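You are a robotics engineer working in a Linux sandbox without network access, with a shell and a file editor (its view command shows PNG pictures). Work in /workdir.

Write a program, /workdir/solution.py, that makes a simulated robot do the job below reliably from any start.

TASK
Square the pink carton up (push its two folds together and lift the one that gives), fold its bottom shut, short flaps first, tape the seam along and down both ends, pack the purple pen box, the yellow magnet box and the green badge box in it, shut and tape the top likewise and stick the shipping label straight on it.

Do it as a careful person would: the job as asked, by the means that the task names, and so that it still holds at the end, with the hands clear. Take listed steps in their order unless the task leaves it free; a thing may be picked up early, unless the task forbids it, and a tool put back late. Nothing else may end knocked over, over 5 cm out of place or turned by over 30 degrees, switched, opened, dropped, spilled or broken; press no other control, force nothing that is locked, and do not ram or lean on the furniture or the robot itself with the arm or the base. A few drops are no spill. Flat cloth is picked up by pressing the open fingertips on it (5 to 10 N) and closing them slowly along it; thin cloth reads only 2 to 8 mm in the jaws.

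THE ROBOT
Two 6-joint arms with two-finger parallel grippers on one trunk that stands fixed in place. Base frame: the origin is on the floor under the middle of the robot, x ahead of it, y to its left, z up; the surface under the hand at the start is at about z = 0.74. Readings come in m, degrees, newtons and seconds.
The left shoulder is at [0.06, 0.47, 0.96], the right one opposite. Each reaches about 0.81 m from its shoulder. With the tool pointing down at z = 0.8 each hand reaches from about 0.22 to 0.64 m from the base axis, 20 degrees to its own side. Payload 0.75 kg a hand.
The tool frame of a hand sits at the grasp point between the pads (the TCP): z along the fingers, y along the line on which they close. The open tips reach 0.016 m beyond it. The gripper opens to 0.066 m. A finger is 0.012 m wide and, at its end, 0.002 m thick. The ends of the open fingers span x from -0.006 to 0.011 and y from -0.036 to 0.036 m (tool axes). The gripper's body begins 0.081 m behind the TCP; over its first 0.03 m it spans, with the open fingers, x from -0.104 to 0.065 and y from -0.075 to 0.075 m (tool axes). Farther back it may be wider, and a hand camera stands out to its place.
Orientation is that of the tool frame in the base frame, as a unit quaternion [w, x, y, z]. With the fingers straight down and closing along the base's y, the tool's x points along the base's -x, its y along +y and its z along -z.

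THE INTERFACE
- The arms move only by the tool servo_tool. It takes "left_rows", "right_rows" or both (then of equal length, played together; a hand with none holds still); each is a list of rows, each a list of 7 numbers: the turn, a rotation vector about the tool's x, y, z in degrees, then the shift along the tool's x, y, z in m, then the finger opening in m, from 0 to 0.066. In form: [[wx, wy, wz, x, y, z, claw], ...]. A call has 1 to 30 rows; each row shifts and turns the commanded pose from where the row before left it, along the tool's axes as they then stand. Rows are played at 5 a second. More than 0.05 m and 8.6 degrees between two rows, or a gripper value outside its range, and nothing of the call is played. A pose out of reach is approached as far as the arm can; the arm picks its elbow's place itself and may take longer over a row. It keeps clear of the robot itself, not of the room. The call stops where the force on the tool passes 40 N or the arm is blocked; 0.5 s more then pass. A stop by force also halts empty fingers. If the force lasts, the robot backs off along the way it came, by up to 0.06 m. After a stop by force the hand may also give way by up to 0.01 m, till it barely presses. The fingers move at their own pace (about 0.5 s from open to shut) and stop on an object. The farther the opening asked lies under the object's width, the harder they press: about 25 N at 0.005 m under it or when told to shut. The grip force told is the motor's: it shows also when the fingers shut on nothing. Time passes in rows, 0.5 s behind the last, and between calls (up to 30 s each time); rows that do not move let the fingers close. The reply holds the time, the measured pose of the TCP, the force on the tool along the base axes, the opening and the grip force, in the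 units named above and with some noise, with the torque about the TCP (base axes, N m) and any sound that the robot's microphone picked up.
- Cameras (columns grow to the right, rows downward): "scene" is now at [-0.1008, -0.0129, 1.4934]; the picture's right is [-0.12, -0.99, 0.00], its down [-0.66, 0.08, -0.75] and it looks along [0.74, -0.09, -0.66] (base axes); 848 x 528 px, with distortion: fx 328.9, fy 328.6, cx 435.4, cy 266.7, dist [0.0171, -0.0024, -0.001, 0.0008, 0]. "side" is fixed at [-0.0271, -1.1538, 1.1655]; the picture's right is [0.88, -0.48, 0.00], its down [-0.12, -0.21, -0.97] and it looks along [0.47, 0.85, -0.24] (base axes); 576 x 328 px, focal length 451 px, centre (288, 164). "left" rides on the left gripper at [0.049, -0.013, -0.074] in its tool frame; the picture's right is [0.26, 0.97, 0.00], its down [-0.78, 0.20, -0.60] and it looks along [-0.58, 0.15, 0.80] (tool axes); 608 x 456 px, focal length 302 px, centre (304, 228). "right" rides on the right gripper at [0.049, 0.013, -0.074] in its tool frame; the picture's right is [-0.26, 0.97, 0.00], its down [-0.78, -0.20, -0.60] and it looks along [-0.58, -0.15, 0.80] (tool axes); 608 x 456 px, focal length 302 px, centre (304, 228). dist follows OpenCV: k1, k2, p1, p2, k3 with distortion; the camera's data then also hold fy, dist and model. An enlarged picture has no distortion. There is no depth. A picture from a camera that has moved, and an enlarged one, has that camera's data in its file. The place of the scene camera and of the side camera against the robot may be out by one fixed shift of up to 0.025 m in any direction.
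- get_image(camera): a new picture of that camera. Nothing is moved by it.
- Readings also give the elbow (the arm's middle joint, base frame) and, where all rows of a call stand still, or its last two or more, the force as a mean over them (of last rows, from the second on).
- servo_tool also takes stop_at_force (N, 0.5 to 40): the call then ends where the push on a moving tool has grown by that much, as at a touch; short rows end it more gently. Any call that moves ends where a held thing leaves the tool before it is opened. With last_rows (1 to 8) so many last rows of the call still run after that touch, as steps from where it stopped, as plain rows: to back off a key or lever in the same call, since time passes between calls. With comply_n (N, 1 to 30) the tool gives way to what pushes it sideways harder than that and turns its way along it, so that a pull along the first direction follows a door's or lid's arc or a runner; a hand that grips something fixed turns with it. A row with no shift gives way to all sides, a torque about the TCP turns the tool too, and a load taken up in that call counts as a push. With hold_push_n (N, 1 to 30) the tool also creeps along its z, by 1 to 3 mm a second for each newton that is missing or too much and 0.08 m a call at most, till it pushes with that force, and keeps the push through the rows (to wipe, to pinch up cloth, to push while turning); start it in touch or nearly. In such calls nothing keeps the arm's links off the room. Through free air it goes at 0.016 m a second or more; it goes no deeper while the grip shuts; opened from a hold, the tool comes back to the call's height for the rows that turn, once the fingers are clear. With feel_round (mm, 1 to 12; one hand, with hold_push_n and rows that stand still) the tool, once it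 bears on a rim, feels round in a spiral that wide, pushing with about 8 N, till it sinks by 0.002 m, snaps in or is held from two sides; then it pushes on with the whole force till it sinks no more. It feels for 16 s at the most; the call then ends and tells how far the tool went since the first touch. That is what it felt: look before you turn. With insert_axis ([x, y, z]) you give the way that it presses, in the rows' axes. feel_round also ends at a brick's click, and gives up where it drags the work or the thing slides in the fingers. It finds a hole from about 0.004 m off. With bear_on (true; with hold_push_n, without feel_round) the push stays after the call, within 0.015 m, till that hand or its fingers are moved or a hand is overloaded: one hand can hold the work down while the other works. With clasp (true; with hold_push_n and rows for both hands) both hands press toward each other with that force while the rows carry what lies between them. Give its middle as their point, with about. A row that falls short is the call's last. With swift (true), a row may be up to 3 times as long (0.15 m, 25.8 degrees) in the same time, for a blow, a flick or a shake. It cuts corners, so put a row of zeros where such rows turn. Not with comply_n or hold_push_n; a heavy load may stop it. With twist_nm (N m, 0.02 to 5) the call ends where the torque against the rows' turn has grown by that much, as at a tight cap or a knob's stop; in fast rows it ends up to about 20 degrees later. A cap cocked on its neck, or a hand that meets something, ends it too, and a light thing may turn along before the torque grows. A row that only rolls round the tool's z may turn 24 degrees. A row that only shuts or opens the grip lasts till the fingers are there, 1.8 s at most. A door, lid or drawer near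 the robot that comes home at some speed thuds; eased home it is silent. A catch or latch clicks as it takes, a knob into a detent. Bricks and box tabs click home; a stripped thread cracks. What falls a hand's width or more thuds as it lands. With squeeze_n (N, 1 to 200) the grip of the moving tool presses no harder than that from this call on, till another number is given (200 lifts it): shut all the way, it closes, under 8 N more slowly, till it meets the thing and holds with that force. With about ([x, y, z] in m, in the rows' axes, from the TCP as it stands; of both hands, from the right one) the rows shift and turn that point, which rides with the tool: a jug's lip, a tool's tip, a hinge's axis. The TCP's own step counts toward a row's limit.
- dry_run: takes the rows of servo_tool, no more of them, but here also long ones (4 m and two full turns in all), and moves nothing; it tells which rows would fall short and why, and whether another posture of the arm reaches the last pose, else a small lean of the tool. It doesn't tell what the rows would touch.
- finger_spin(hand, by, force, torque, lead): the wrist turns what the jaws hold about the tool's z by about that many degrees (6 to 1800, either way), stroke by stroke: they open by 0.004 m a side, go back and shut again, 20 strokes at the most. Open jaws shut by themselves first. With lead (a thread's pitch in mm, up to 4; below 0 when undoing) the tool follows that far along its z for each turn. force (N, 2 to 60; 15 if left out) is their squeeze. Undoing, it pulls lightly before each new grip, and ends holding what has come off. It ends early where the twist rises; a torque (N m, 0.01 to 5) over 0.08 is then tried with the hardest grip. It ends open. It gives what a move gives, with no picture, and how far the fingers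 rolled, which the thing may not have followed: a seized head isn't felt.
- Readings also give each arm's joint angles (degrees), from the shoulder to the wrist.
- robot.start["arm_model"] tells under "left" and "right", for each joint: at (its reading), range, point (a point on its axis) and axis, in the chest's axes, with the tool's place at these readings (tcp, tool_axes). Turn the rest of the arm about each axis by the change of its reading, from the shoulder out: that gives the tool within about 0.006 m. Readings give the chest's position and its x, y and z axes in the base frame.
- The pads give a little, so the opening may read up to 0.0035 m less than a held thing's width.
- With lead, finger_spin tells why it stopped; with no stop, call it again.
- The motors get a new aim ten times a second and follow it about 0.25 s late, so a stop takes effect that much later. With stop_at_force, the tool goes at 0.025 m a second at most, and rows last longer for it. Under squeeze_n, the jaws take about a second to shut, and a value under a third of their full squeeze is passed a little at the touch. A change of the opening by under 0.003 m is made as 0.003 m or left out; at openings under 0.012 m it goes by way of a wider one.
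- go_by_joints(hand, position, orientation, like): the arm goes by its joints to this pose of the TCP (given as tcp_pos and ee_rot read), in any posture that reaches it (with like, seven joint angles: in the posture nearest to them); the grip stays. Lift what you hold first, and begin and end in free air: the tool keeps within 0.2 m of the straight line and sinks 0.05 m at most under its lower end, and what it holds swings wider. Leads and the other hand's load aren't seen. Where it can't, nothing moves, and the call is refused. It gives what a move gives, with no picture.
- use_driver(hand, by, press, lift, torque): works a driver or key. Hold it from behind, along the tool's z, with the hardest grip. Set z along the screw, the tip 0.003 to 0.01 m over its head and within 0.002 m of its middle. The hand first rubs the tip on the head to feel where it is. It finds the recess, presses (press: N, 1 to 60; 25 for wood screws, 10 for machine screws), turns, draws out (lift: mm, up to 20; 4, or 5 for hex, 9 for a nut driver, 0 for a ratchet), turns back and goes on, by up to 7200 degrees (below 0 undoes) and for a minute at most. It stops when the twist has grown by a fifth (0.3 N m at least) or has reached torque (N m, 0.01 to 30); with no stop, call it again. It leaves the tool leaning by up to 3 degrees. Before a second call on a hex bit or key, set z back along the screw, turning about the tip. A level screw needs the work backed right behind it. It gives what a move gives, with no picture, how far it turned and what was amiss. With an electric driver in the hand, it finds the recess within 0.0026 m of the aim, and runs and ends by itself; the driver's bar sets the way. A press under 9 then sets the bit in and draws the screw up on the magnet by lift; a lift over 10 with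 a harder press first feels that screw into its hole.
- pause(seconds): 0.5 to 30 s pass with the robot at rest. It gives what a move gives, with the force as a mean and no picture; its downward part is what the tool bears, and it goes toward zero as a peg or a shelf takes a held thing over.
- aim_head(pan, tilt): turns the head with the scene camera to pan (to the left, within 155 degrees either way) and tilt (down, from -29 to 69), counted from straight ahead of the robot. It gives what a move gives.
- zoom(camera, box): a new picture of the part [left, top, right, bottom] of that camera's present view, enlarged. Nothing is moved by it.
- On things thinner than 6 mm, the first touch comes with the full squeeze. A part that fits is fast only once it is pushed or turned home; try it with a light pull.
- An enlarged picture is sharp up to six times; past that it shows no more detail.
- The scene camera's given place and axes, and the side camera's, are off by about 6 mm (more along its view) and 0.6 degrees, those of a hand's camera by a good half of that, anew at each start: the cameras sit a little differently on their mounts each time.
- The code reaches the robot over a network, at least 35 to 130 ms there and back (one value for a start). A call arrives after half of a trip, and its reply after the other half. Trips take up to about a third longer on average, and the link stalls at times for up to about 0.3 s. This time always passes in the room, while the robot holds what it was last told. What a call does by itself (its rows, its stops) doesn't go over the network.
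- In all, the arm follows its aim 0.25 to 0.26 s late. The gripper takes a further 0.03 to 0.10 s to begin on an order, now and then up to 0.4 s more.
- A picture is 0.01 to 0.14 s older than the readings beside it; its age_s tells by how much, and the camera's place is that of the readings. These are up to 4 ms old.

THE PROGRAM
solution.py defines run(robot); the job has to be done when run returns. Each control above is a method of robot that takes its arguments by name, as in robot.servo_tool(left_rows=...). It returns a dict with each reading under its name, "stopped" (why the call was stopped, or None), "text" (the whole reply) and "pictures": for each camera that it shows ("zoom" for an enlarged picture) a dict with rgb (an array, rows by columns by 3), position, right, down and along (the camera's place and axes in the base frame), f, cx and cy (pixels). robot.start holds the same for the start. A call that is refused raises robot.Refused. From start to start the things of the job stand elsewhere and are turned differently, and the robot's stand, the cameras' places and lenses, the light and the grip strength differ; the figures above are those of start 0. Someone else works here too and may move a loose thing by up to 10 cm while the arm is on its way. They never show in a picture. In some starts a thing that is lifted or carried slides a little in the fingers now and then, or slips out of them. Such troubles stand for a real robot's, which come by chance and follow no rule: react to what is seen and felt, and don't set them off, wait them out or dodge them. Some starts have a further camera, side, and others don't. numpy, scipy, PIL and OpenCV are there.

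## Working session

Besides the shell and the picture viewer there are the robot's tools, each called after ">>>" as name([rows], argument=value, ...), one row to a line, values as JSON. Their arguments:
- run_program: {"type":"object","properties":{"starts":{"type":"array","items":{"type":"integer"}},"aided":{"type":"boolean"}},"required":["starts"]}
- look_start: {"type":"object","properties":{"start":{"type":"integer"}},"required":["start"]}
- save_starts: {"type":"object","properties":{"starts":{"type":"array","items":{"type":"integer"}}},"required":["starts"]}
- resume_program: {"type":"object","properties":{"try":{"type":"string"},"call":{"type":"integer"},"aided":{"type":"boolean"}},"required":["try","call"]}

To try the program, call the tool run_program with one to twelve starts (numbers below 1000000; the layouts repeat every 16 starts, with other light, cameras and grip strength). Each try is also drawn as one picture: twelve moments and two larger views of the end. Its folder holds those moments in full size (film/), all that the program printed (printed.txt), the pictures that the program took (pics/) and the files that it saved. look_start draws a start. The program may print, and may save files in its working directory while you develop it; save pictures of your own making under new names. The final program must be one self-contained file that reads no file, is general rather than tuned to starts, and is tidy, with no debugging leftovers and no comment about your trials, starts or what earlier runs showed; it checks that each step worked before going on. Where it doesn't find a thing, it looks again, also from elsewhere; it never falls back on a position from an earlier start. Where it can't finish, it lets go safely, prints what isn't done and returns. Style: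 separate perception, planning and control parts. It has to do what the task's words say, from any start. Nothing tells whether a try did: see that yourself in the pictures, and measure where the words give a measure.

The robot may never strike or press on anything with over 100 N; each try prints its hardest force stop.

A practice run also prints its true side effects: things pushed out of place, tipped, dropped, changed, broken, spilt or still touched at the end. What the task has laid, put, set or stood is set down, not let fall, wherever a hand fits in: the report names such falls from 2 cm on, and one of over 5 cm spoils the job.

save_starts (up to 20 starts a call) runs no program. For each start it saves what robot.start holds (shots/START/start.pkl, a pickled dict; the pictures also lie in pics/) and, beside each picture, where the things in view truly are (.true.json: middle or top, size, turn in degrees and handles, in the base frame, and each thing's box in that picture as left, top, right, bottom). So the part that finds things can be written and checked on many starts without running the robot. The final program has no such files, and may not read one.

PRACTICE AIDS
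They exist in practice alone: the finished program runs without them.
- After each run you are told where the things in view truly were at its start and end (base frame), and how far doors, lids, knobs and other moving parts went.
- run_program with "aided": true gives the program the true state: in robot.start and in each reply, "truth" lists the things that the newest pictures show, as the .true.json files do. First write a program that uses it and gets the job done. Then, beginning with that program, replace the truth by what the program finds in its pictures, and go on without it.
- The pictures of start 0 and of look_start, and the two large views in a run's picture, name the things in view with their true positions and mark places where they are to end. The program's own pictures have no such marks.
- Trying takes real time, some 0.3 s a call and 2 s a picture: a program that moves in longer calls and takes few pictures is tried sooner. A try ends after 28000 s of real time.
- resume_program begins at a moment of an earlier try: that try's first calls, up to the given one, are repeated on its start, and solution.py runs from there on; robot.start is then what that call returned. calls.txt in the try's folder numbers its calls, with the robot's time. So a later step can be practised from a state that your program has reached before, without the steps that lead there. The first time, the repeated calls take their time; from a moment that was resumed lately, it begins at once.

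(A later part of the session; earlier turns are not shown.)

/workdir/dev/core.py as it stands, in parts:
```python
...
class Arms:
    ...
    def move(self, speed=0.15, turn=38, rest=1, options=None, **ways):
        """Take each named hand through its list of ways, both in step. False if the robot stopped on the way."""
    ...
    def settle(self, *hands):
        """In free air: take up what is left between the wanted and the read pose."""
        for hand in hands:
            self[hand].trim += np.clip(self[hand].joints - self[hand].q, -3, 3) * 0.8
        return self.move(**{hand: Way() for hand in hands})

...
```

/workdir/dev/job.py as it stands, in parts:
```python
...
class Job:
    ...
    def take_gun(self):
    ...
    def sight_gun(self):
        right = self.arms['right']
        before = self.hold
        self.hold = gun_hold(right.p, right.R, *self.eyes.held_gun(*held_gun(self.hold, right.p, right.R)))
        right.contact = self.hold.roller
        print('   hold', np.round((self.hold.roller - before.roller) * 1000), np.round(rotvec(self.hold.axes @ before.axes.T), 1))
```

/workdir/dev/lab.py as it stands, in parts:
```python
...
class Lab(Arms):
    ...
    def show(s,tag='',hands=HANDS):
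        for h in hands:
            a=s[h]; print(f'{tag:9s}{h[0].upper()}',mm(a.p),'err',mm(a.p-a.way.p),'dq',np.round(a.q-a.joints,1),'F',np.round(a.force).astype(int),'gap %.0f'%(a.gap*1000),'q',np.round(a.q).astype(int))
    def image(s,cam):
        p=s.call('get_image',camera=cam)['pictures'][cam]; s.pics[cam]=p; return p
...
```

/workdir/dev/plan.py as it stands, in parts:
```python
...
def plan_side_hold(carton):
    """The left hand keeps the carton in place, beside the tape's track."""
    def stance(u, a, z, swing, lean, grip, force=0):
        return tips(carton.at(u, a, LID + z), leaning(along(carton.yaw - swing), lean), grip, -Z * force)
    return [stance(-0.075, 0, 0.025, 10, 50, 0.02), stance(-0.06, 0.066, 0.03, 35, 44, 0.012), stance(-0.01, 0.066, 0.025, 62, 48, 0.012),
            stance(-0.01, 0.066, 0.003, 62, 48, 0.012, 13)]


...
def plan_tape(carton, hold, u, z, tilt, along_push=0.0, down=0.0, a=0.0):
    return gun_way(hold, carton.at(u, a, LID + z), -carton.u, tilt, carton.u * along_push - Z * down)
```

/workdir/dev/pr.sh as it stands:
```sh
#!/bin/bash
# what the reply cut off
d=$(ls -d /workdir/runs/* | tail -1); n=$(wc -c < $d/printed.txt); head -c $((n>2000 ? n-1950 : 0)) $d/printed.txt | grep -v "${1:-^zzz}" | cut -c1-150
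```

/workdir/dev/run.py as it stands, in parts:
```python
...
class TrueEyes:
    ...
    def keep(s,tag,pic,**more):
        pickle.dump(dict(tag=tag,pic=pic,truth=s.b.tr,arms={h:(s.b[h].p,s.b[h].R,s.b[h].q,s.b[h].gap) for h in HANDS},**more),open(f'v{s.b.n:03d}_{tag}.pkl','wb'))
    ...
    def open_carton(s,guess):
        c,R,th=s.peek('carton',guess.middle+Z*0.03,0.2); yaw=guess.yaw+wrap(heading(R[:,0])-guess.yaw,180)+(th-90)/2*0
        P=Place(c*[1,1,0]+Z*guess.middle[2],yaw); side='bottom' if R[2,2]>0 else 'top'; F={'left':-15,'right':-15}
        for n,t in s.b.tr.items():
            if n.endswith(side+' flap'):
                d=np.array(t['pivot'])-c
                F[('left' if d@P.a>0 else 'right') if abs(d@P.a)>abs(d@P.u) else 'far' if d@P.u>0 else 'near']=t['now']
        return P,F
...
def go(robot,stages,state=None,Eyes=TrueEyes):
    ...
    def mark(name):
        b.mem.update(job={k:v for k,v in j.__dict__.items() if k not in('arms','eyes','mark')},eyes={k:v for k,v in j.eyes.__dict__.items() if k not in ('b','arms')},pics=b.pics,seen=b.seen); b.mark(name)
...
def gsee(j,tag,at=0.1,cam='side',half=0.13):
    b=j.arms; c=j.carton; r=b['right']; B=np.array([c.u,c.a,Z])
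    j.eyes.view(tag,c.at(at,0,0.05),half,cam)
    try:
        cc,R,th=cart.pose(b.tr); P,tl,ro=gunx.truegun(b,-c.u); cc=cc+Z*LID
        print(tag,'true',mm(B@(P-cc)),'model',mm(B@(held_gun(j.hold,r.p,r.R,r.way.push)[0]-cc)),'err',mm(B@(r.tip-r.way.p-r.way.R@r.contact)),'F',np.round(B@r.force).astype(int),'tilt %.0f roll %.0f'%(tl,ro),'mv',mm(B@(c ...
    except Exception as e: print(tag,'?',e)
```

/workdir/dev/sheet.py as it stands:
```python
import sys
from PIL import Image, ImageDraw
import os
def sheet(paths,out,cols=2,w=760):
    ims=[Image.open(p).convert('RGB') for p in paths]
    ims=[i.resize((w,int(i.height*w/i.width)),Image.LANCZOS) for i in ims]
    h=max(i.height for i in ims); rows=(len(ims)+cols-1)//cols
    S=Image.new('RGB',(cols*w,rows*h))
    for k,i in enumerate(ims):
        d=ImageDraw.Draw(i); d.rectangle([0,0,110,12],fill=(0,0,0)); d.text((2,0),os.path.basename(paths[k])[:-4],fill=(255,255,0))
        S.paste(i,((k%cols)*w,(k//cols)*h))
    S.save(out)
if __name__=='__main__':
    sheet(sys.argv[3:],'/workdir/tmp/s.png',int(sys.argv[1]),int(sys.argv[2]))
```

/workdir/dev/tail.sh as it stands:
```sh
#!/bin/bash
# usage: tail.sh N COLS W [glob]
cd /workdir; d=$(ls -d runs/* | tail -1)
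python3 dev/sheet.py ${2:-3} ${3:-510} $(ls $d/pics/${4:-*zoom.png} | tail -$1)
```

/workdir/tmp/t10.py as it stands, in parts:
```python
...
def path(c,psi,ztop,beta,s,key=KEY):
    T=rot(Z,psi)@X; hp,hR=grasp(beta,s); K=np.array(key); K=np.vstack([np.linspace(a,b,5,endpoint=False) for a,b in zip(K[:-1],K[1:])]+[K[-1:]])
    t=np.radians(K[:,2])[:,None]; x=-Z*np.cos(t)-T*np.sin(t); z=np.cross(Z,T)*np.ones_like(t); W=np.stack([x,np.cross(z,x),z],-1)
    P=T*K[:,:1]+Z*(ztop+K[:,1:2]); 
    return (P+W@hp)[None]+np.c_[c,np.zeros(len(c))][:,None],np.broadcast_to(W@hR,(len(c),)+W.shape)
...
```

```bash
cd /workdir; cat runs/042_start*/printed.txt | tail -20;  cat runs/043_start*/printed.txt | tail -30; cat runs/044_start*/printed.txt | tail -30; cat runs/069_start*/printed.txt | tail -30
```

```text
0         L p [ 0.352 -0.103  0.945] err [ 3 -5 22] F [0.1 0.2 9.5] gap 66.1 q [ 71  37  70 -44  39  64] 
0         R p [ 0.411 -0.118  1.139] err [ 4 -5 -1] F [3.1 0.8 5.8] gap 22.4 q [ 27   1 102  81  51  59] 
cmd roller [ 0.018 -0.016  0.055]
   NOTE ['heard: rip']
ease true [51  1 65] read [ 32 -25  59] cmd [ 37 -19  73] F [-3 -2 -2] tilt 26 roll -5 mv [-4  3] 89 90
letgo true [51  1 65] read [ 32 -25  59] cmd [ 37 -19  73] F [-3 -2 -2] tilt 26 roll -5 mv [-4  3] 89 90
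   NOTE ['heard: rip']
roll true [34  0 65] read [ 17 -26  60] cmd [ 12 -20  73] F [4 1 1] tilt 26 roll -5 mv [-4  3] 89 90
roll true [-8 -1 65] read [-17 -28  60] cmd [-18 -20  78] F [ 3  2 -1] tilt 28 roll -5 mv [-4  3] 89 90
roll true [-48   3  65] read [-49 -26  62] cmd [-48 -19  83] F [ 3  2 -3] tilt 30 roll -5 mv [-4  3] 89 90
   NOTE ['heard: snap']
roll true [-79   2  75] read [-80 -26  70] cmd [-78 -21  91] F [ 2  2 -3] tilt 36 roll -4 mv [-4  3] 89 90
roll true [-101    4   67] read [-103  -29   55] cmd [-103  -21   76] F [ 2  2 -3] tilt 46 roll -4 mv [-4  3] 89 90
hold      L p [ 0.491 -0.11   0.949] err [ 3 -4 16] F [ 1.4 -2.   7.2] gap 0.0 q [ 52  53  39  10  40 -14] 
   PLAN WARN right 5 [ 0.17  -0.105  1.107] [ 71.578 -29.282 140.309 170.445  11.489 -46.526] [ 73.202 -29.295 141.143 179.571  12.461 -56.396]
   NOTE ['right hand out of reach, approached as far as the arm can: row 7 (row 7: joint 4 at its end (1 is at the shoulder); short by 0.007 m and 1.0 degrees)']
roll true [-107    1   67] read [-109  -33   53] cmd [-113  -23   76] F [ 1  3 -4] tilt 53 roll -3 mv [-4  3] 89 90
MARK end call 194 t 315.1
cmd roller [ 0.018 -0.016  0.055]
   NOTE ['heard: rip']
hop true [20 -4 67] read [ 17 -30  67] cmd [ 22 -19  93] F [-1 -1 -6] tilt 20 roll -4 mv [-4  3] 89 90
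hop true [-2 -7 69] read [ -5 -31  70] cmd [ -3 -22  93] F [ 3  2 -3] tilt 20 roll -4 mv [-4  3] 89 90
   NOTE ['heard: rip']
down true [ 2  0 65] read [ -1 -22  62] cmd [ -3 -22  63] F [1 1 6] tilt 28 roll -5 mv [-4  3] 89 90
   NOTE ['heard: rip']
roll true [-28  -2  65] read [-36 -28  58] cmd [-43 -22  63] F [3 1 3] tilt 35 roll -4 mv [-4  3] 89 90
   NOTE ['heard: rip, rip']
roll true [-82  -3  65] read [-88 -28  53] cmd [-93 -22  63] F [2 2 0] tilt 42 roll -3 mv [-4  4] 89 90
hold      L p [ 0.494 -0.115  0.949] err [ 5 -9 37] F [ 0.8 -1.1 11.5] gap 0.0 q [ 52  54  39  11  38 -14] 
MARK end call 188 t 311.0
roll true [-109   -1   65] read [-116  -27   50] cmd [-118  -20   63] F [ 2  2 -1] tilt 46 roll -3 mv [-4  4] 89 90
corner true [-123    0   63] read [-129  -26   47] cmd [-133  -20   58] F [ 2  3 -1] tilt 46 roll -3 mv [-4  4] 89 90
   NOTE ['heard: rip']
corner true [-121   -1   64] read [-128  -24   47] cmd [-133  -20   48] F [0 0 3] tilt 47 roll -3 mv [-4  4] 89 90
corner true [-120    2   64] read [-128   -8   45] cmd [-118  -19   38] F [-7  0  8] tilt 48 roll -2 mv [-4  4] 89 90
   NOTE ['heard: rip']
wall true [-74   1  64] read [-93 -19  34] cmd [-98 -20  28] F [-2  0  4] tilt 54 roll -2 mv [-4  4] 90 90
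   NOTE ['heard: rip']
wall true [-58   0  63] read [-84 -17  27] cmd [-88 -21  18] F [-2  0  6] tilt 56 roll -2 mv [-4  4] 90 90
wall true [-50   0  65] read [-82 -15  20] cmd [-88 -21   8] F [-1  0  7] tilt 60 roll -2 mv [-4  4] 90 90
MARK wall call 203 t 323.4
cmd roller [-0.097 -0.018  0.063]
roll true [-119   -3   64] read [-125  -27   47] cmd [-128  -22   60] F [ 1  2 -1] tilt 46 roll -3 mv [-4  4] 89 90
   PLAN WARN right 4 [ 0.158 -0.101  1.123] [ 73.6   -30.422 137.287 162.782   5.335 -29.575] [ 75.122 -30.702 137.149 178.935   4.685 -45.35 ]
off true [-151   -5   55] read [-153  -29   43] cmd [-153  -20   68] F [ 1  2 -5] tilt 42 roll -2 mv [-4  4] 89 90
   PLAN WARN right 0 [ 0.158 -0.1    1.118] [ 74.7 -29.1 139.3 176.6   5.9 -43.3] [ 75.177 -30.179 137.808 179.672   5.867 -46.074]
   NOTE ['right hand out of reach, approached as far as the arm can: row 3 (row 3: joint 4 at its end (1 is at the shoulder); short by 0.006 m and 1.0 degrees)']
down true [-150   -4   56] read [-153  -27   42] cmd [-153  -17   53] F [-1  0 -2] tilt 43 roll -3 mv [-4  4] 89 90
wall true [-138   -3   40] read [-131  -27   34] cmd [-123  -16   53] F [-3 -2 -4] tilt 40 roll -3 mv [-4  4] 89 90
wall true [-138   -4   31] read [-117  -25   34] cmd [-108  -14   53] F [-3 -3 -5] tilt 36 roll -3 mv [-4  4] 89 90
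   NOTE ['heard: snap, rip, snap']
wall true [-138   -2   25] read [-114  -15   30] cmd [-98 -12  43] F [-5 -2 -1] tilt 34 roll -2 mv [-4  4] 89 90
wall true [-137   -5   24] read [-111   -4   29] cmd [-99 -10  28] F [-6  0  4] tilt 35 roll -1 mv [-3  3] 89 90
   NOTE ['heard: rip, snap']
wall true [-136   -5   23] read [-113    7   26] cmd [-99  -8  13] F [-9  0 10] tilt 37 roll 0 mv [-3  3] 89 90
MARK wall call 205 t 325.8
   NOTE ['heard: rip, snap']
cut true [-138   -2   23] read [-122   10   21] cmd [-99  -4  13] F [-11  -1   8] tilt 33 roll 0 mv [-3  3] 89 90
cut true [-140   -3   26] read [-123   12   24] cmd [-99  -4  13] F [-11  -1  10] tilt 27 roll 1 mv [-3  3] 89 90
away true [-137   -4   23] read [-141   -6   12] cmd [-149   -2   13] F [2 3 1] tilt 34 roll 0 mv [-3  1] 89 90
away true [-170   -7   36] read [-169  -17   29] cmd [-169   -2   53] F [ 1  0 -5] tilt 31 roll 0 mv [-3  1] 89 90
carton C [ 401 -109  876] hd -24 e [-0.  0.  1.] th 91 bb:90 fb:85 lb:90 rb:94
   NOTE ['heard: rip']
w1 true [136  14 -42] model [136   4 -35] err [-4  4 -7] F [ 7  1 -5] tilt -18 roll -3 mv [0 0] hd 0 gap 24
   NOTE ['heard: rip']
up true [136  21 -17] model [129   9  -8] err [-13   9  -3] F [ 6  4 -4] tilt -6 roll -3 mv [0 0] hd 0 gap 24
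edge true [135   9  -3] model [124  -3   6] err [ 2 -3 -7] F [ 5  3 -3] tilt 21 roll -2 mv [0 0] hd 0 gap 22
   NOTE ['heard: rip']
top true [135   6 -12] model [119  -6  -4] err [  8  -7 -13] F [ 8  3 -4] tilt 29 roll -1 mv [-4 -1] hd -0 gap 23
45 true [131   9  -2] model [ 78  -6 -10] err [ 19 -12 -12] F [11  3 -5] tilt 42 roll -1 mv [-15  -6] hd -0 gap 27
MARK far call 179 t 326.0
side     L [414 -32 940] err [-3  0 -3] dq [ 0.3  0.1  0.2 -0.5  0.3 -0.2] F [-3  2 18] gap 12 q [ 46  33  77  47  41 -70]
side true [132  44 -12] model [140 -47  -2] err [ -9  -3 -13] F [ 5  3 -4] tilt 25 roll -19 mv [-105   44] hd 9 gap 22
MARK side call 181 t 331.3
-30 true [130  16   3] model [ 85 -48   3] err [12 -6 -9] F [9 4 0] tilt 45 roll -8 mv [-105   42] hd 9 gap 25
   STOP stopped in row 16 (right hand): the arm was blocked; the commanded pose is now the measured one
-115 true [125   2   9] model [ 33 -54 -16] err [0 0 0] F [0 1 0] tilt 59 roll -4 mv [-109   43] hd 8 gap 26
MARK edge call 185 t 338.6
   NOTE ['heard: snap']
down true [ 37 -56  32] model [-40 -43  -8] err [-11  14  37] F [-3 -2  7] tilt 77 roll -0 mv [-123   57] hd 14 gap 24
w2 true [ 77 -86  12] model [  4 -53 -25] err [15  4 21] F [-2  0  0] tilt 75 roll 1 mv [-123   58] hd 14 gap 22
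cut true [ 79 -88  11] model [  1 -49 -15] err [12  8 32] F [-4  1  3] tilt 63 roll 2 mv [-123   58] hd 14 gap 22
cut true [ 83 -92   8] model [  1 -45  -9] err [12 12 40] F [-4  0  8] tilt 53 roll 3 mv [-123   58] hd 14 gap 22
off true [  53 -107    3] model [-24 -58  -8] err [18  9 33] F [ 5 -4  2] tilt 50 roll 4 mv [-129   67] hd 16 gap 24
MARK near call 195 t 352.2
```

```bash
cd /workdir; python3 dev/sheet.py 3 520 runs/070_start15/pics/{217,220,226,228,230,232}_zoom.png
```

```text
(no output)
```

View /workdir/tmp/s.png

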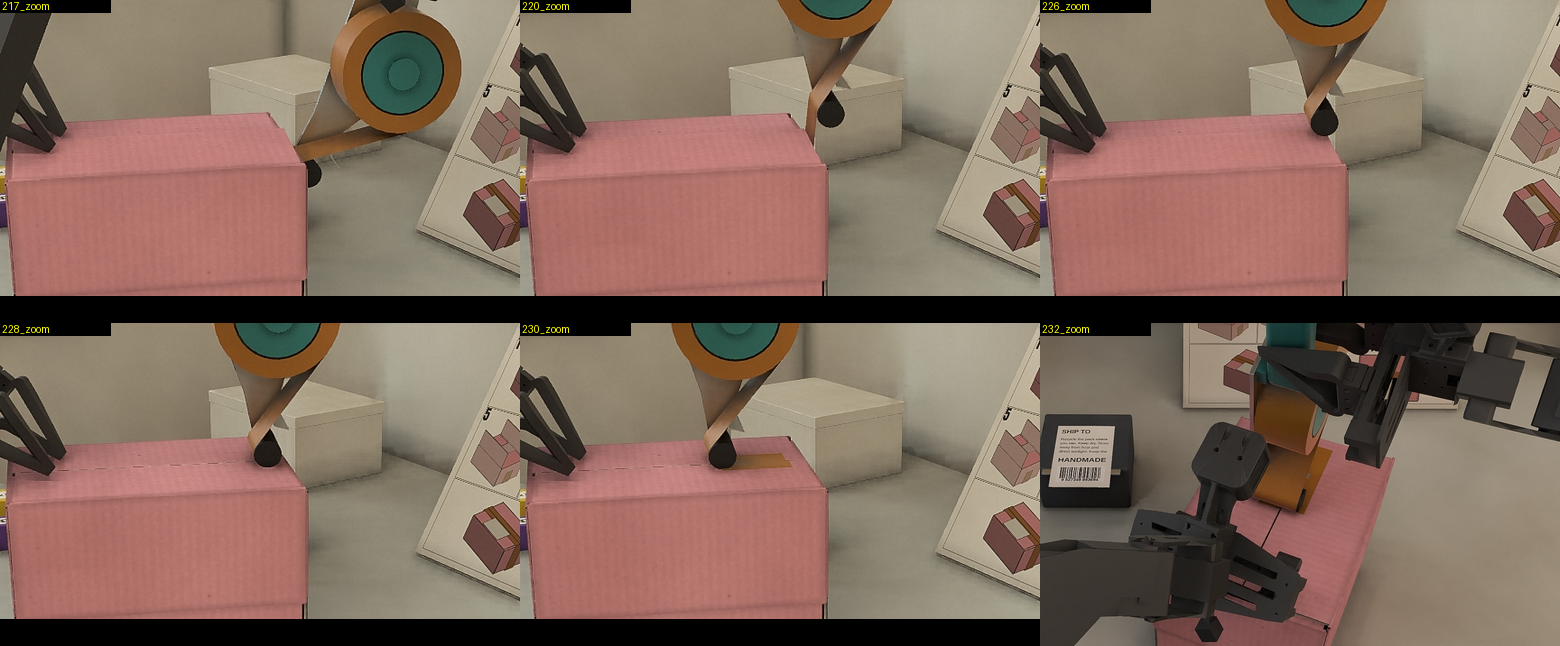

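```bash
cd /workdir; cat > solution.py <<'F'
import sys; sys.path.insert(0,'/workdir/dev')
from run import *
def L(j,tag): j.eyes.keep(tag,j.arms.image('left'))
def far(j):
    b=j.arms; j.carton=j.eyes.open_carton(j.carton)[0]; T=lambda *a,**k: plan_tape(j.carton,j.hold,*a,**k)
    b.move(right=T(.16,.025,-15)); b.settle('right'); j.sight_gun()
    b.move(right=T(.152,-.024,-15),speed=0.06); b.settle('right')
    b.move(right=[T(.136,-.024,-15),T(.136,-.024,-15,-3.5,0)],speed=0.04,rest=2); gsee(j,'w1')
    b.move(right=T(.136,-.005,-12,-3.5,-1.5),speed=0.03); gsee(j,'up')
    b.move(right=T(.134,.008,-9,-3,-1),speed=0.03); gsee(j,'edge')
    b.move(right=T(.125,.014,-5,-2,0),speed=0.03); gsee(j,'edge')
    b.move(right=T(.112,.014,0,-1,2),speed=0.03); gsee(j,'top')
    b.move(right=T(.10,.012,5,-0.5,5),speed=0.03); gsee(j,'top')
    b.move(right=T(.07,.012,15,0,5),speed=0.03); gsee(j,'70')
    b.move(right=T(.03,.012,25,0,5),speed=0.04); gsee(j,'30'); L(j,'30')
def run(robot): go(robot,[far],'/workdir/runs/068_start15/take_gun.pkl')
F
```

```text
(no output)
```

>>> resume_program(try="068_start15", call=165, aided=true)

```text
start 15: the program ran to its end; ended at 333 s after 24 calls; force stops 0; side effects: order carton back bottom is still touched; order gun is still touched; picture: runs/071_start15/film.png
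truly, at the start (base frame, m): pink carton middle [0.47, -0.105, 0.742], turned -90.0 degrees; purple pen box middle [0.453, 0.189, 0.755], turned 16.0 degrees; pink carton inside top [0.425, -0.105, 0.828], turned -90.0 degrees; yellow magnet box middle [0.379, 0.06, 0.756], turned 91.0 degrees; green badge box middle [0.477, 0.059, 0.758], turned 7.0 degrees; shipping label middle [0.6, 0.12, 0.815], turned -90.0 degrees; pink carton back bottom flap middle [0.376, -0.275, 0.752], turned to 0.0 degrees (shut 90.0, open 0.0); pink carton front bottom flap middle [0.376, -0.105, 0.742], turned to 0.0 degrees (shut 90.0, open 0.0); pink carton left bottom flap middle [0.38, -0.07, 0.749], turned to 0.0 degrees (shut 90.0, open 0.0); pink carton back wall middle [0.47, -0.275, 0.752], turned to 178.0 degrees (shut 90.0, open 0.0); pink carton right bottom flap middle [0.38, -0.31, 0.745], turned to -0.0 degrees (shut 90.0, open 0.0); pink carton left wall middle [0.47, -0.07, 0.749], turned to 2.0 degrees (shut 90.0, open 0.0); pink carton right wall middle [0.47, -0.31, 0.745], turned to 2.0 degrees (shut 90.0, open 0.0); pink carton back top flap middle [0.564, -0.275, 0.752], turned to 0.0 degrees (shut 90.0, open 0.0); pink carton front top flap middle [0.564, -0.105, 0.742], turned to 0.0 degrees (shut 90.0, open 0.0); pink carton left top flap middle [0.56, -0.07, 0.749], turned to 0.0 degrees (shut 90.0, open 0.0)
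truly, at the end (base frame, m): pink carton middle [0.343, -0.181, 0.876], turned -27.0 degrees; purple pen box middle [0.463, 0.272, 0.755], turned -14.0 degrees; pink carton inside top [0.383, -0.104, 0.921], turned -27.0 degrees; yellow magnet box middle [0.462, 0.373, 0.756], turned 167.0 degrees; green badge box middle [0.382, 0.427, 0.758], turned -13.0 degrees; shipping label middle [0.6, 0.12, 0.815], turned -90.0 degrees; pink carton left bottom flap middle [0.315, -0.071, 0.922], turned to 91.2 degrees (shut 90.0, open 0.0); pink carton front bottom flap middle [0.363, -0.143, 0.928], turned to 89.4 degrees (shut 90.0, open 0.0); pink carton left wall middle [0.278, -0.049, 0.876], turned to 87.7 degrees (shut 90.0, open 0.0); pink carton back bottom flap middle [0.409, -0.068, 0.927], turned to 90.4 degrees (shut 90.0, open 0.0); teal tape gun middle [0.434, -0.12, 1.087], turned -28.0 degrees; pink carton back wall middle [0.429, -0.03, 0.876], turned to 92.3 degrees (shut 90.0, open 0.0); pink carton right bottom flap middle [0.457, -0.141, 0.92], turned to 93.8 degrees (shut 90.0, open 0.0); pink carton left top flap middle [0.278, -0.049, 0.787], turned to 0.0 degrees (shut 90.0, open 0.0); pink carton front top flap middle [0.344, -0.18, 0.783], turned to 1.3 degrees (shut 90.0, open 0.0); pink carton right wall middle [0.494, -0.162, 0.876], turned to 87.7 degrees (shut 90.0, open 0.0)
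truly, parts that move: pink carton back bottom flap turns from 90 (shut) to 0 (open) degrees: 0 at the start, 0 to 90.4 on the way, 90.4 at the end; pink carton front bottom flap turns from 90 (shut) to 0 (open) degrees: 0 at the start, 0 to 89.4 on the way, 89.4 at the end; pink carton left bottom flap turns from 90 (shut) to 0 (open) degrees: 0 at the start, 0 to 91.2 on the way, 91.2 at the end; pink carton back wall turns from 90 (shut) to 0 (open) degrees: 178 at the start, 89.2 to 178 on the way, 92.3 at the end; pink carton right bottom flap turns from 90 (shut) to 0 (open) degrees: -0 at the start, -0 to 94.1 on the way, 93.8 at the end; pink carton left wall turns from 90 (shut) to 0 (open) degrees: 2 at the start, 2 to 90.8 on the way, 87.7 at the end; pink carton right wall turns from 90 (shut) to 0 (open) degrees: 2 at the start, 2 to 90.8 on the way, 87.7 at the end; pink carton back top flap turns from 90 (shut) to 0 (open) degrees: 0 at the start, 0 to 1.8 on the way, 1.8 at the end
carton C [ 401 -109  876] hd -24 e [-0.  0.  1.] th 91 bb:90 fb:85 lb:90 rb:94
   hold [ 4. 10.  8.] [-0.2 -2.6  1.3]
   NOTE ['heard: rip']
w1 true [135   5 -31] model [134   3 -30] err [-2  3 -5] F [ 5  0 -5] tilt -15 roll 0 mv [0 0] hd 0 gap 22
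   NOTE ['heard: rip']
up true [135   7 -13] model [136   5 -12] err [-6  4 -3] F [ 6  1 -5] tilt -13 roll -0 mv [-4 -1] hd 0 gap 23
edge true [129  13   4] model [126   9   6] err [-10   9  -1] F [ 7  4 -3] tilt -9 roll -1 mv [0 0] hd 0 gap 23
edge true [128  10   5] model [116   7  10] err [-9  7 -4] F [ 5  4 -4] tilt -3 roll 0 mv [0 0] hd 0 gap 23
top true [131   6   3] model [110   2   8] err [-2  3 -6] F [ 6  4 -2] tilt 4 roll 0 mv [0 0] hd 0 gap 22
top true [137  -2  -9] model [110  -5  -6] err [ 10  -6 -18] F [ 5  3 -4] tilt 11 roll 2 mv [0 0] hd 0 gap 22
70 true [135  -8  -3] model [101 -12  -6] err [ 25 -13 -14] F [ 8  3 -3] tilt 24 roll 2 mv [-5  0] hd 0 gap 23
30 true [86  0 11] model [58 -4  4] err [12 -7 -9] F [ 1  2 -1] tilt 33 roll 2 mv [-15  -3] hd -4 gap 24
MARK far call 189 t 332.8
```

```bash
cd /workdir; cat > solution.py <<'F'
import sys; sys.path.insert(0,'/workdir/dev')
from run import *
def L(j,tag): j.eyes.keep(tag,j.arms.image('left'))
def far(j):
    b=j.arms; j.carton=j.eyes.open_carton(j.carton)[0]; T=lambda *a,**k: plan_tape(j.carton,j.hold,*a,**k)
    b.move(right=T(.16,.025,-15)); b.settle('right'); j.sight_gun()
    b.move(right=T(.152,-.024,-15),speed=0.06); b.settle('right')
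    b.move(right=[T(.136,-.024,-15),T(.136,-.024,-15,-3.5,0)],speed=0.04,rest=2); gsee(j,'w1')
    b.move(right=T(.136,.008,-10,-3,-1.5),speed=0.03); gsee(j,'up')
    b.move(right=T(.132,.03,-5,-1.5,-1),speed=0.03); gsee(j,'edge')
    b.move(right=T(.112,.028,5,-1,0),speed=0.03); gsee(j,'over')
    j.mark('over')
    b.move(right=T(.104,.014,12,-1,1),speed=0.03); gsee(j,'top')
    b.move(right=T(.104,.012,15,-0.5,5),speed=0.03); gsee(j,'top')
    b.move(right=T(.07,.012,20,0,5),speed=0.03); gsee(j,'70')
    b.move(right=T(.03,.012,25,0,5),speed=0.04); gsee(j,'30'); L(j,'30')
def run(robot): go(robot,[far],'/workdir/runs/068_start15/take_gun.pkl')
F
```

```text
(no output)
```

>>> resume_program(try="068_start15", call=165, aided=true)

```text
start 15: the program ran to its end; ended at 334 s after 24 calls; force stops 0; side effects: order carton back bottom is still touched; order gun is still touched; picture: runs/072_start15/film.png
truly, at the start (base frame, m): pink carton middle [0.47, -0.105, 0.742], turned -90.0 degrees; purple pen box middle [0.453, 0.189, 0.755], turned 16.0 degrees; pink carton inside top [0.425, -0.105, 0.828], turned -90.0 degrees; yellow magnet box middle [0.379, 0.06, 0.756], turned 91.0 degrees; green badge box middle [0.477, 0.059, 0.758], turned 7.0 degrees; shipping label middle [0.6, 0.12, 0.815], turned -90.0 degrees; pink carton back bottom flap middle [0.376, -0.275, 0.752], turned to 0.0 degrees (shut 90.0, open 0.0); pink carton front bottom flap middle [0.376, -0.105, 0.742], turned to 0.0 degrees (shut 90.0, open 0.0); pink carton left bottom flap middle [0.38, -0.07, 0.749], turned to 0.0 degrees (shut 90.0, open 0.0); pink carton back wall middle [0.47, -0.275, 0.752], turned to 178.0 degrees (shut 90.0, open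 0.0); pink carton right bottom flap middle [0.38, -0.31, 0.745], turned to -0.0 degrees (shut 90.0, open 0.0); pink carton left wall middle [0.47, -0.07, 0.749], turned to 2.0 degrees (shut 90.0, open 0.0); pink carton right wall middle [0.47, -0.31, 0.745], turned to 2.0 degrees (shut 90.0, open 0.0); pink carton back top flap middle [0.564, -0.275, 0.752], turned to 0.0 degrees (shut 90.0, open 0.0); pink carton front top flap middle [0.564, -0.105, 0.742], turned to 0.0 degrees (shut 90.0, open 0.0); pink carton left top flap middle [0.56, -0.07, 0.749], turned to 0.0 degrees (shut 90.0, open 0.0)
truly, at the end (base frame, m): pink carton middle [0.367, -0.188, 0.876], turned -23.0 degrees; purple pen box middle [0.463, 0.272, 0.755], turned -14.0 degrees; pink carton inside top [0.402, -0.109, 0.921], turned -23.0 degrees; yellow magnet box middle [0.462, 0.373, 0.756], turned 167.0 degrees; green badge box middle [0.382, 0.427, 0.758], turned -13.0 degrees; shipping label middle [0.6, 0.12, 0.815], turned -90.0 degrees; pink carton left bottom flap middle [0.329, -0.077, 0.923], turned to 90.2 degrees (shut 90.0, open 0.0); pink carton left wall middle [0.289, -0.06, 0.876], turned to 90.4 degrees (shut 90.0, open 0.0); pink carton back bottom flap middle [0.418, -0.068, 0.927], turned to 90.3 degrees (shut 90.0, open 0.0); teal tape gun middle [0.429, -0.116, 1.09], turned -26.0 degrees; pink carton front bottom flap middle [0.385, -0.149, 0.927], turned to 90.3 degrees (shut 90.0, open 0.0); pink carton left top flap middle [0.289, -0.06, 0.787], turned to 0.0 degrees (shut 90.0, open 0.0); pink carton right bottom flap middle [0.473, -0.14, 0.92], turned to 94.0 degrees (shut 90.0, open 0.0); pink carton back top flap middle [0.435, -0.029, 0.783], turned to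 0.8 degrees (shut 90.0, open 0.0); pink carton front top flap middle [0.368, -0.187, 0.783], turned to 1.7 degrees (shut 90.0, open 0.0); pink carton right wall middle [0.513, -0.157, 0.876], turned to 90.4 degrees (shut 90.0, open 0.0)
truly, parts that move: pink carton back bottom flap turns from 90 (shut) to 0 (open) degrees: 0 at the start, 0 to 90.3 on the way, 90.3 at the end; pink carton front bottom flap turns from 90 (shut) to 0 (open) degrees: 0 at the start, 0 to 90.3 on the way, 90.3 at the end; pink carton left bottom flap turns from 90 (shut) to 0 (open) degrees: 0 at the start, 0 to 90.2 on the way, 90.2 at the end; pink carton back wall turns from 90 (shut) to 0 (open) degrees: 178 at the start, 89.2 to 178 on the way, 89.6 at the end; pink carton right bottom flap turns from 90 (shut) to 0 (open) degrees: -0 at the start, -0 to 94.1 on the way, 94 at the end; pink carton left wall turns from 90 (shut) to 0 (open) degrees: 2 at the start, 2 to 90.8 on the way, 90.4 at the end; pink carton right wall turns from 90 (shut) to 0 (open) degrees: 2 at the start, 2 to 90.4 on the way, 90.4 at the end; pink carton back top flap turns from 90 (shut) to 0 (open) degrees: 0 at the start, 0 to 0.8 on the way, 0.8 at the end
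carton C [ 401 -109  876] hd -24 e [-0.  0.  1.] th 91 bb:90 fb:85 lb:90 rb:94
   hold [ 4. 10.  8.] [-0.2 -2.6  1.3]
   NOTE ['heard: rip']
w1 true [135   3 -30] model [135   3 -30] err [-2  3 -5] F [ 5  0 -5] tilt -15 roll 1 mv [0 0] hd 0 gap 22
   NOTE ['heard: rip']
up true [130   8   4] model [129   6   6] err [-9  6 -1] F [ 4  1 -4] tilt -11 roll -0 mv [0 1] hd 0 gap 23
edge true [120  10  26] model [121   7  27] err [-12   8  -2] F [ 5  4 -3] tilt -7 roll -0 mv [0 1] hd 0 gap 22
over true [112   8  20] model [105   4  24] err [-7  4 -4] F [ 4  3 -3] tilt 5 roll -0 mv [0 1] hd 0 gap 22
MARK over call 180 t 324.7
top true [109   7  12] model [99  5 14] err [-5  5  0] F [ 3  4 -1] tilt 13 roll -0 mv [0 1] hd 0 gap 22
   NOTE ['heard: rip']
top true [107   8  11] model [99  4 13] err [-5  5  1] F [3 3 2] tilt 15 roll 0 mv [0 1] hd 0 gap 22
   NOTE ['heard: rip']
70 true [87  3 11] model [74 -1 12] err [4 0 0] F [2 2 2] tilt 22 roll 0 mv [0 1] hd 0 gap 22
   NOTE ['heard: rip']
30 true [46  2 10] model [34 -1 13] err [3 0 0] F [2 1 2] tilt 26 roll 1 mv [0 1] hd 0 gap 22
MARK far call 189 t 333.6
```

```bash
cd /workdir; dev/tail.sh 6 3 520
```

```text
(no output)
```

View /workdir/tmp/s.png

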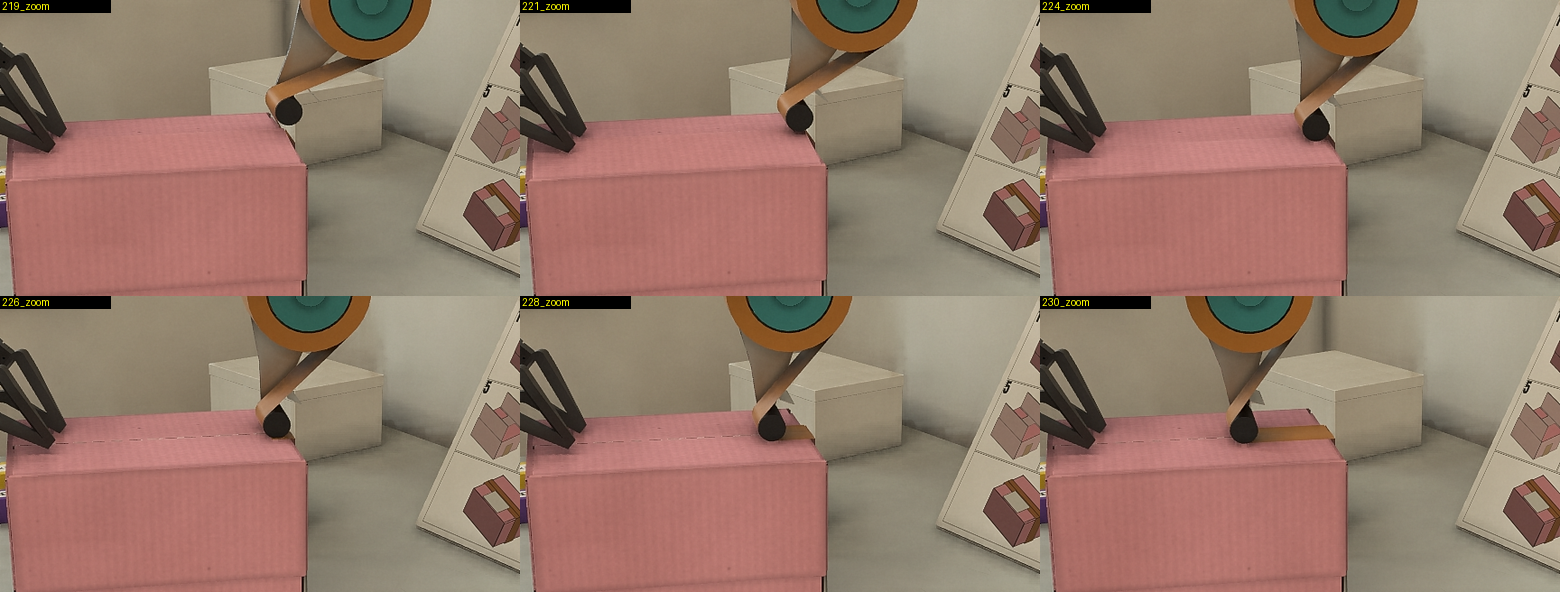

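```bash
cd /workdir
cat > solution.py <<'F'
import sys; sys.path.insert(0,'/workdir/dev')
from run import *
def L(j,tag): j.eyes.keep(tag,j.arms.image('left'))
def near(j):
    b=j.arms; T=lambda *a,**k: plan_tape(j.carton,j.hold,*a,**k)
    s=plan_side_hold(j.carton)
    b.move(left=s[:-1],speed=0.12); b.move(left=s[-1],speed=0.05); b.show('side',['left']); gsee(j,'side',0,'scene',0.2); L(j,'side')
    b.move(right=T(-.04,.012,35,0,6),speed=0.04); gsee(j,'-40',0)
    b.move(right=T(-.115,.012,50,0,6),speed=0.04); gsee(j,'-115',-.1); b.show('q',['right'])
    j.mark('edge')
    b.move(right=[T(-.14,.012,53,0,4),T(-.163,.004,55,0,0)],speed=0.04); gsee(j,'off',-.1)
    b.move(right=T(-.16,-.014,55,0,0),speed=0.04); gsee(j,'down',-.1)
    b.move(right=[T(-.136,-.014,55),T(-.136,-.014,55,4,0)],speed=0.04); gsee(j,'w2',-.1)
    b.move(right=T(-.136,-.064,55,4,2),speed=0.03); gsee(j,'low',-.1);  b.show('q',['right']); L(j,'low')
    j.mark('low')
    for t in (45,39,33):
        b.move(right=T(-.136,-.064,t,3,0),turn=12); gsee(j,'cut',-.1)
        if 'snap' in b.sounds: break
    b.move(right=[T(-.15,-.064,40),T(-.18,-.04,40),T(-.19,.03,35)],speed=0.06); gsee(j,'away',-.1,'scene',0.15)
def run(robot): go(robot,[near],'/workdir/runs/072_start15/far.pkl')
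F
```

```text
(no output)
```

>>> resume_program(try="072_start15", call=189, aided=true)

```text
start 15: the program ran to its end; ended at 362 s after 21 calls; force stops 0; side effects: order carton back bottom is still touched; order gun is still touched; picture: runs/073_start15/film.png
truly, at the start (base frame, m): pink carton middle [0.47, -0.105, 0.742], turned -90.0 degrees; purple pen box middle [0.453, 0.189, 0.755], turned 16.0 degrees; pink carton inside top [0.425, -0.105, 0.828], turned -90.0 degrees; yellow magnet box middle [0.379, 0.06, 0.756], turned 91.0 degrees; green badge box middle [0.477, 0.059, 0.758], turned 7.0 degrees; shipping label middle [0.6, 0.12, 0.815], turned -90.0 degrees; pink carton back bottom flap middle [0.376, -0.275, 0.752], turned to 0.0 degrees (shut 90.0, open 0.0); pink carton front bottom flap middle [0.376, -0.105, 0.742], turned to 0.0 degrees (shut 90.0, open 0.0); pink carton left bottom flap middle [0.38, -0.07, 0.749], turned to 0.0 degrees (shut 90.0, open 0.0); pink carton back wall middle [0.47, -0.275, 0.752], turned to 178.0 degrees (shut 90.0, open 0.0); pink carton right bottom flap middle [0.38, -0.31, 0.745], turned to -0.0 degrees (shut 90.0, open 0.0); pink carton left wall middle [0.47, -0.07, 0.749], turned to 2.0 degrees (shut 90.0, open 0.0); pink carton right wall middle [0.47, -0.31, 0.745], turned to 2.0 degrees (shut 90.0, open 0.0); pink carton back top flap middle [0.564, -0.275, 0.752], turned to 0.0 degrees (shut 90.0, open 0.0); pink carton front top flap middle [0.564, -0.105, 0.742], turned to 0.0 degrees (shut 90.0, open 0.0); pink carton left top flap middle [0.56, -0.07, 0.749], turned to 0.0 degrees (shut 90.0, open 0.0)
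truly, at the end (base frame, m): pink carton middle [0.381, -0.194, 0.876], turned -22.0 degrees; purple pen box middle [0.463, 0.272, 0.755], turned -14.0 degrees; pink carton inside top [0.413, -0.113, 0.921], turned -22.0 degrees; yellow magnet box middle [0.462, 0.373, 0.756], turned 167.0 degrees; green badge box middle [0.382, 0.427, 0.758], turned -13.0 degrees; shipping label middle [0.6, 0.12, 0.815], turned -90.0 degrees; pink carton back bottom flap middle [0.427, -0.072, 0.927], turned to 90.3 degrees (shut 90.0, open 0.0); pink carton back wall middle [0.443, -0.032, 0.876], turned to 89.6 degrees (shut 90.0, open 0.0); pink carton left bottom flap middle [0.339, -0.083, 0.923], turned to 90.0 degrees (shut 90.0, open 0.0); teal tape gun middle [0.206, -0.022, 1.086], turned -31.0 degrees; pink carton front bottom flap middle [0.397, -0.154, 0.927], turned to 90.2 degrees (shut 90.0, open 0.0); pink carton left wall middle [0.299, -0.068, 0.876], turned to 90.4 degrees (shut 90.0, open 0.0); pink carton back top flap middle [0.443, -0.032, 0.783], turned to 0.9 degrees (shut 90.0, open 0.0); pink carton right wall middle [0.525, -0.158, 0.876], turned to 90.4 degrees (shut 90.0, open 0.0); pink carton left top flap middle [0.299, -0.068, 0.787], turned to 0.0 degrees (shut 90.0, open 0.0); pink carton right top flap middle [0.525, -0.158, 0.787], turned to -0.0 degrees (shut 90.0, open 0.0)
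truly, parts that move: pink carton back bottom flap turns from 90 (shut) to 0 (open) degrees: 0 at the start, 0 to 90.3 on the way, 90.3 at the end; pink carton front bottom flap turns from 90 (shut) to 0 (open) degrees: 0 at the start, 0 to 90.3 on the way, 90.2 at the end; pink carton left bottom flap turns from 90 (shut) to 0 (open) degrees: 0 at the start, 0 to 90.2 on the way, 90 at the end; pink carton back wall turns from 90 (shut) to 0 (open) degrees: 178 at the start, 89.6 to 178 on the way, 89.6 at the end; pink carton right bottom flap turns from 90 (shut) to 0 (open) degrees: -0 at the start, -0 to 94.1 on the way, 94 at the end; pink carton left wall turns from 90 (shut) to 0 (open) degrees: 2 at the start, 2 to 90.8 on the way, 90.4 at the end; pink carton right wall turns from 90 (shut) to 0 (open) degrees: 2 at the start, 2 to 90.8 on the way, 90.4 at the end; pink carton back top flap turns from 90 (shut) to 0 (open) degrees: 0 at the start, 0 to 0.9 on the way, 0.9 at the end
side     L [422 -30 941] err [ 4  3 -3] dq [-0.3  0.2 -0.1 -0.9 -0.1  0.2] F [ 1 -2 16] gap 12 q [ 45  33  77  47  40 -69]
side true [44  2 11] model [33 -1 13] err [ 3 -1  1] F [1 1 1] tilt 26 roll 1 mv [0 1] hd 0 gap 22
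   NOTE ['heard: rip, rip']
-40 true [-25  -3  10] model [-39  -1  14] err [1 0 2] F [2 2 3] tilt 34 roll 2 mv [0 1] hd 0 gap 22
   NOTE ['heard: rip, rip']
-115 true [-86  -9  11] model [-115    2   13] err [0 2 2] F [ 2 -2  2] tilt 52 roll 2 mv [0 1] hd 0 gap 22
q        R [ 181   10 1100] err [-2  2 -1] dq [ 0.2  0.5 -0.4 -0.3  0.1 -0.7] F [ 1 -3  2] gap 22 q [ 86  -3 122  50 -34 -93]
MARK edge call 197 t 347.5
   NOTE ['heard: rip']
off true [-130   -8   13] model [-169    1    7] err [-6  2  3] F [ 2 -2 -4] tilt 60 roll 1 mv [0 1] hd 0 gap 22
down true [-132   -2    2] model [-171    7   -5] err [-11   8   9] F [-1  0 -1] tilt 60 roll 1 mv [0 1] hd 0 gap 22
   NOTE ['heard: snap']
w2 true [-83 -13  15] model [-128    3   -4] err [18  3  9] F [ 0  0 -3] tilt 64 roll 2 mv [11  1] hd 2 gap 22
   NOTE ['heard: rip']
low true [-64 -14  11] model [-124    7  -43] err [20  7 19] F [-1  1  4] tilt 77 roll 0 mv [11  1] hd 2 gap 24
q        R [ 164   22 1020] err [13  1  8] dq [-1.9  0.  -0.5 -2.1 -0.7 -2.9] F [-1  2  4] gap 24 q [ 90  11 126  42 -53 -95]
MARK low call 206 t 356.5
   NOTE ['heard: rip']
cut true [-57 -14  11] model [-130    7  -43] err [15  8 21] F [-3  2  2] tilt 69 roll 1 mv [11  1] hd 2 gap 24
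   NOTE ['heard: rip']
away true [-188  -10   10] model [-208    1   28] err [-6  2 -2] F [ 0  0 -6] tilt 34 roll 3 mv [11  1] hd 2 gap 23
MARK near call 210 t 361.9
```

```bash
cd /workdir; dev/pr.sh; dev/tail.sh 9 3 520
```

```text
(no output)
```

View /workdir/tmp/s.png

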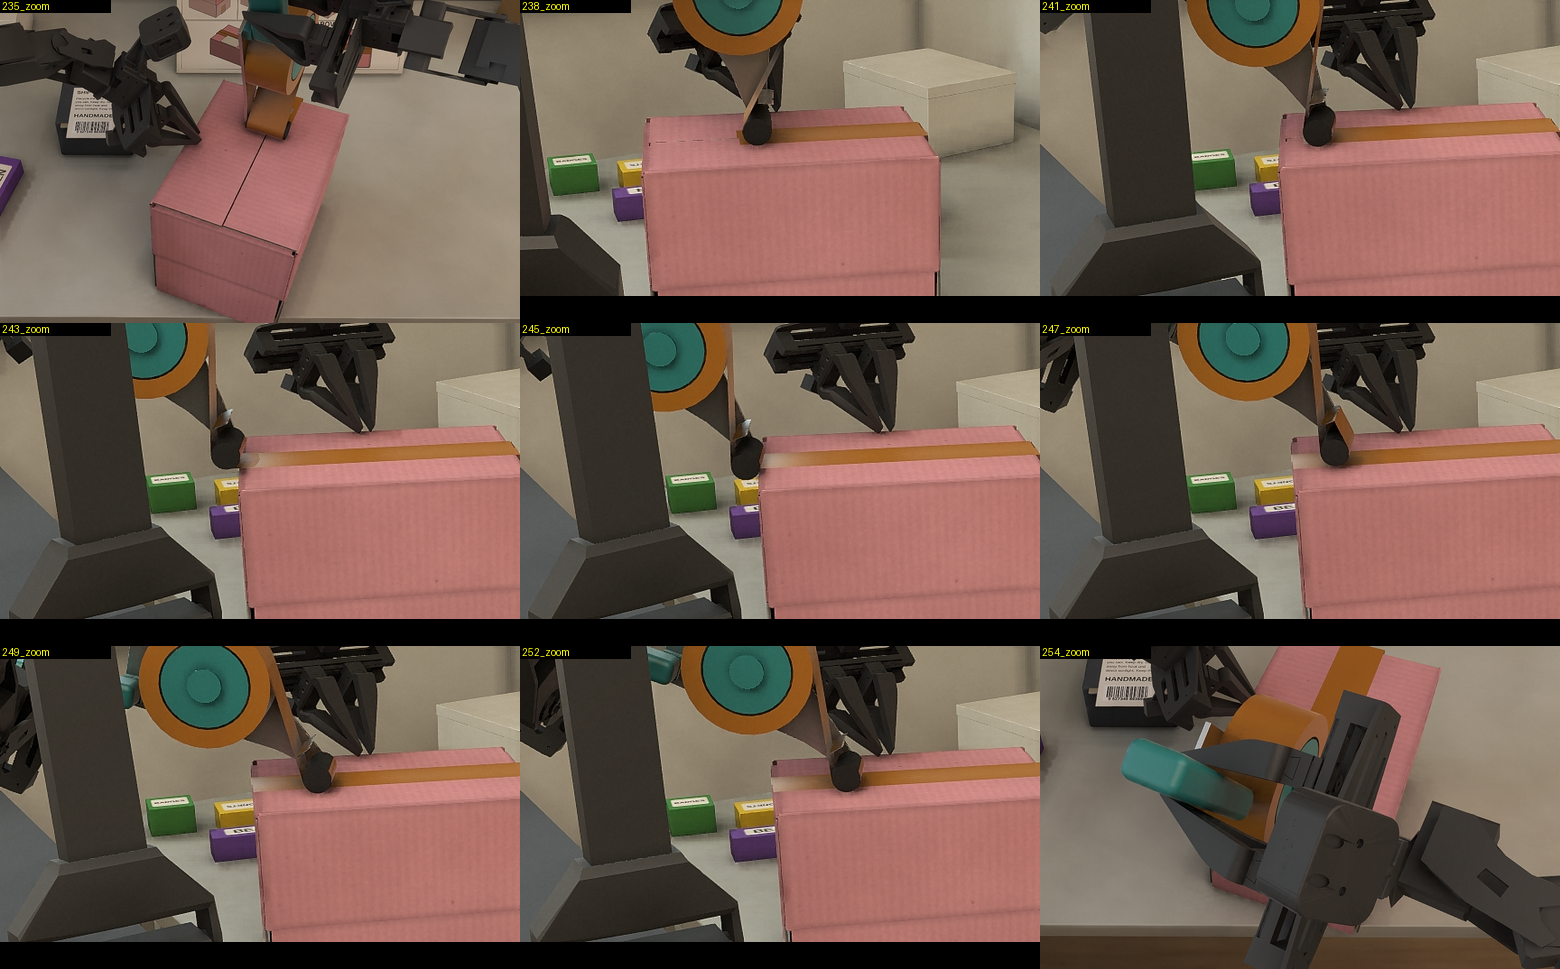

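```bash
cd /workdir; python3 dev/sheet.py 3 520 runs/072_start15/pics/*_left.png runs/073_start15/pics/*_left.png; ls runs/073_start15/pics
```

```text
232_left.json
232_left.png
235_zoom.json
235_zoom.png
236_left.json
236_left.png
238_zoom.json
238_zoom.png
241_zoom.json
241_zoom.png
243_zoom.json
243_zoom.png
245_zoom.json
245_zoom.png
247_zoom.json
247_zoom.png
249_zoom.json
249_zoom.png
250_left.json
250_left.png
252_zoom.json
252_zoom.png
254_zoom.json
254_zoom.png
```

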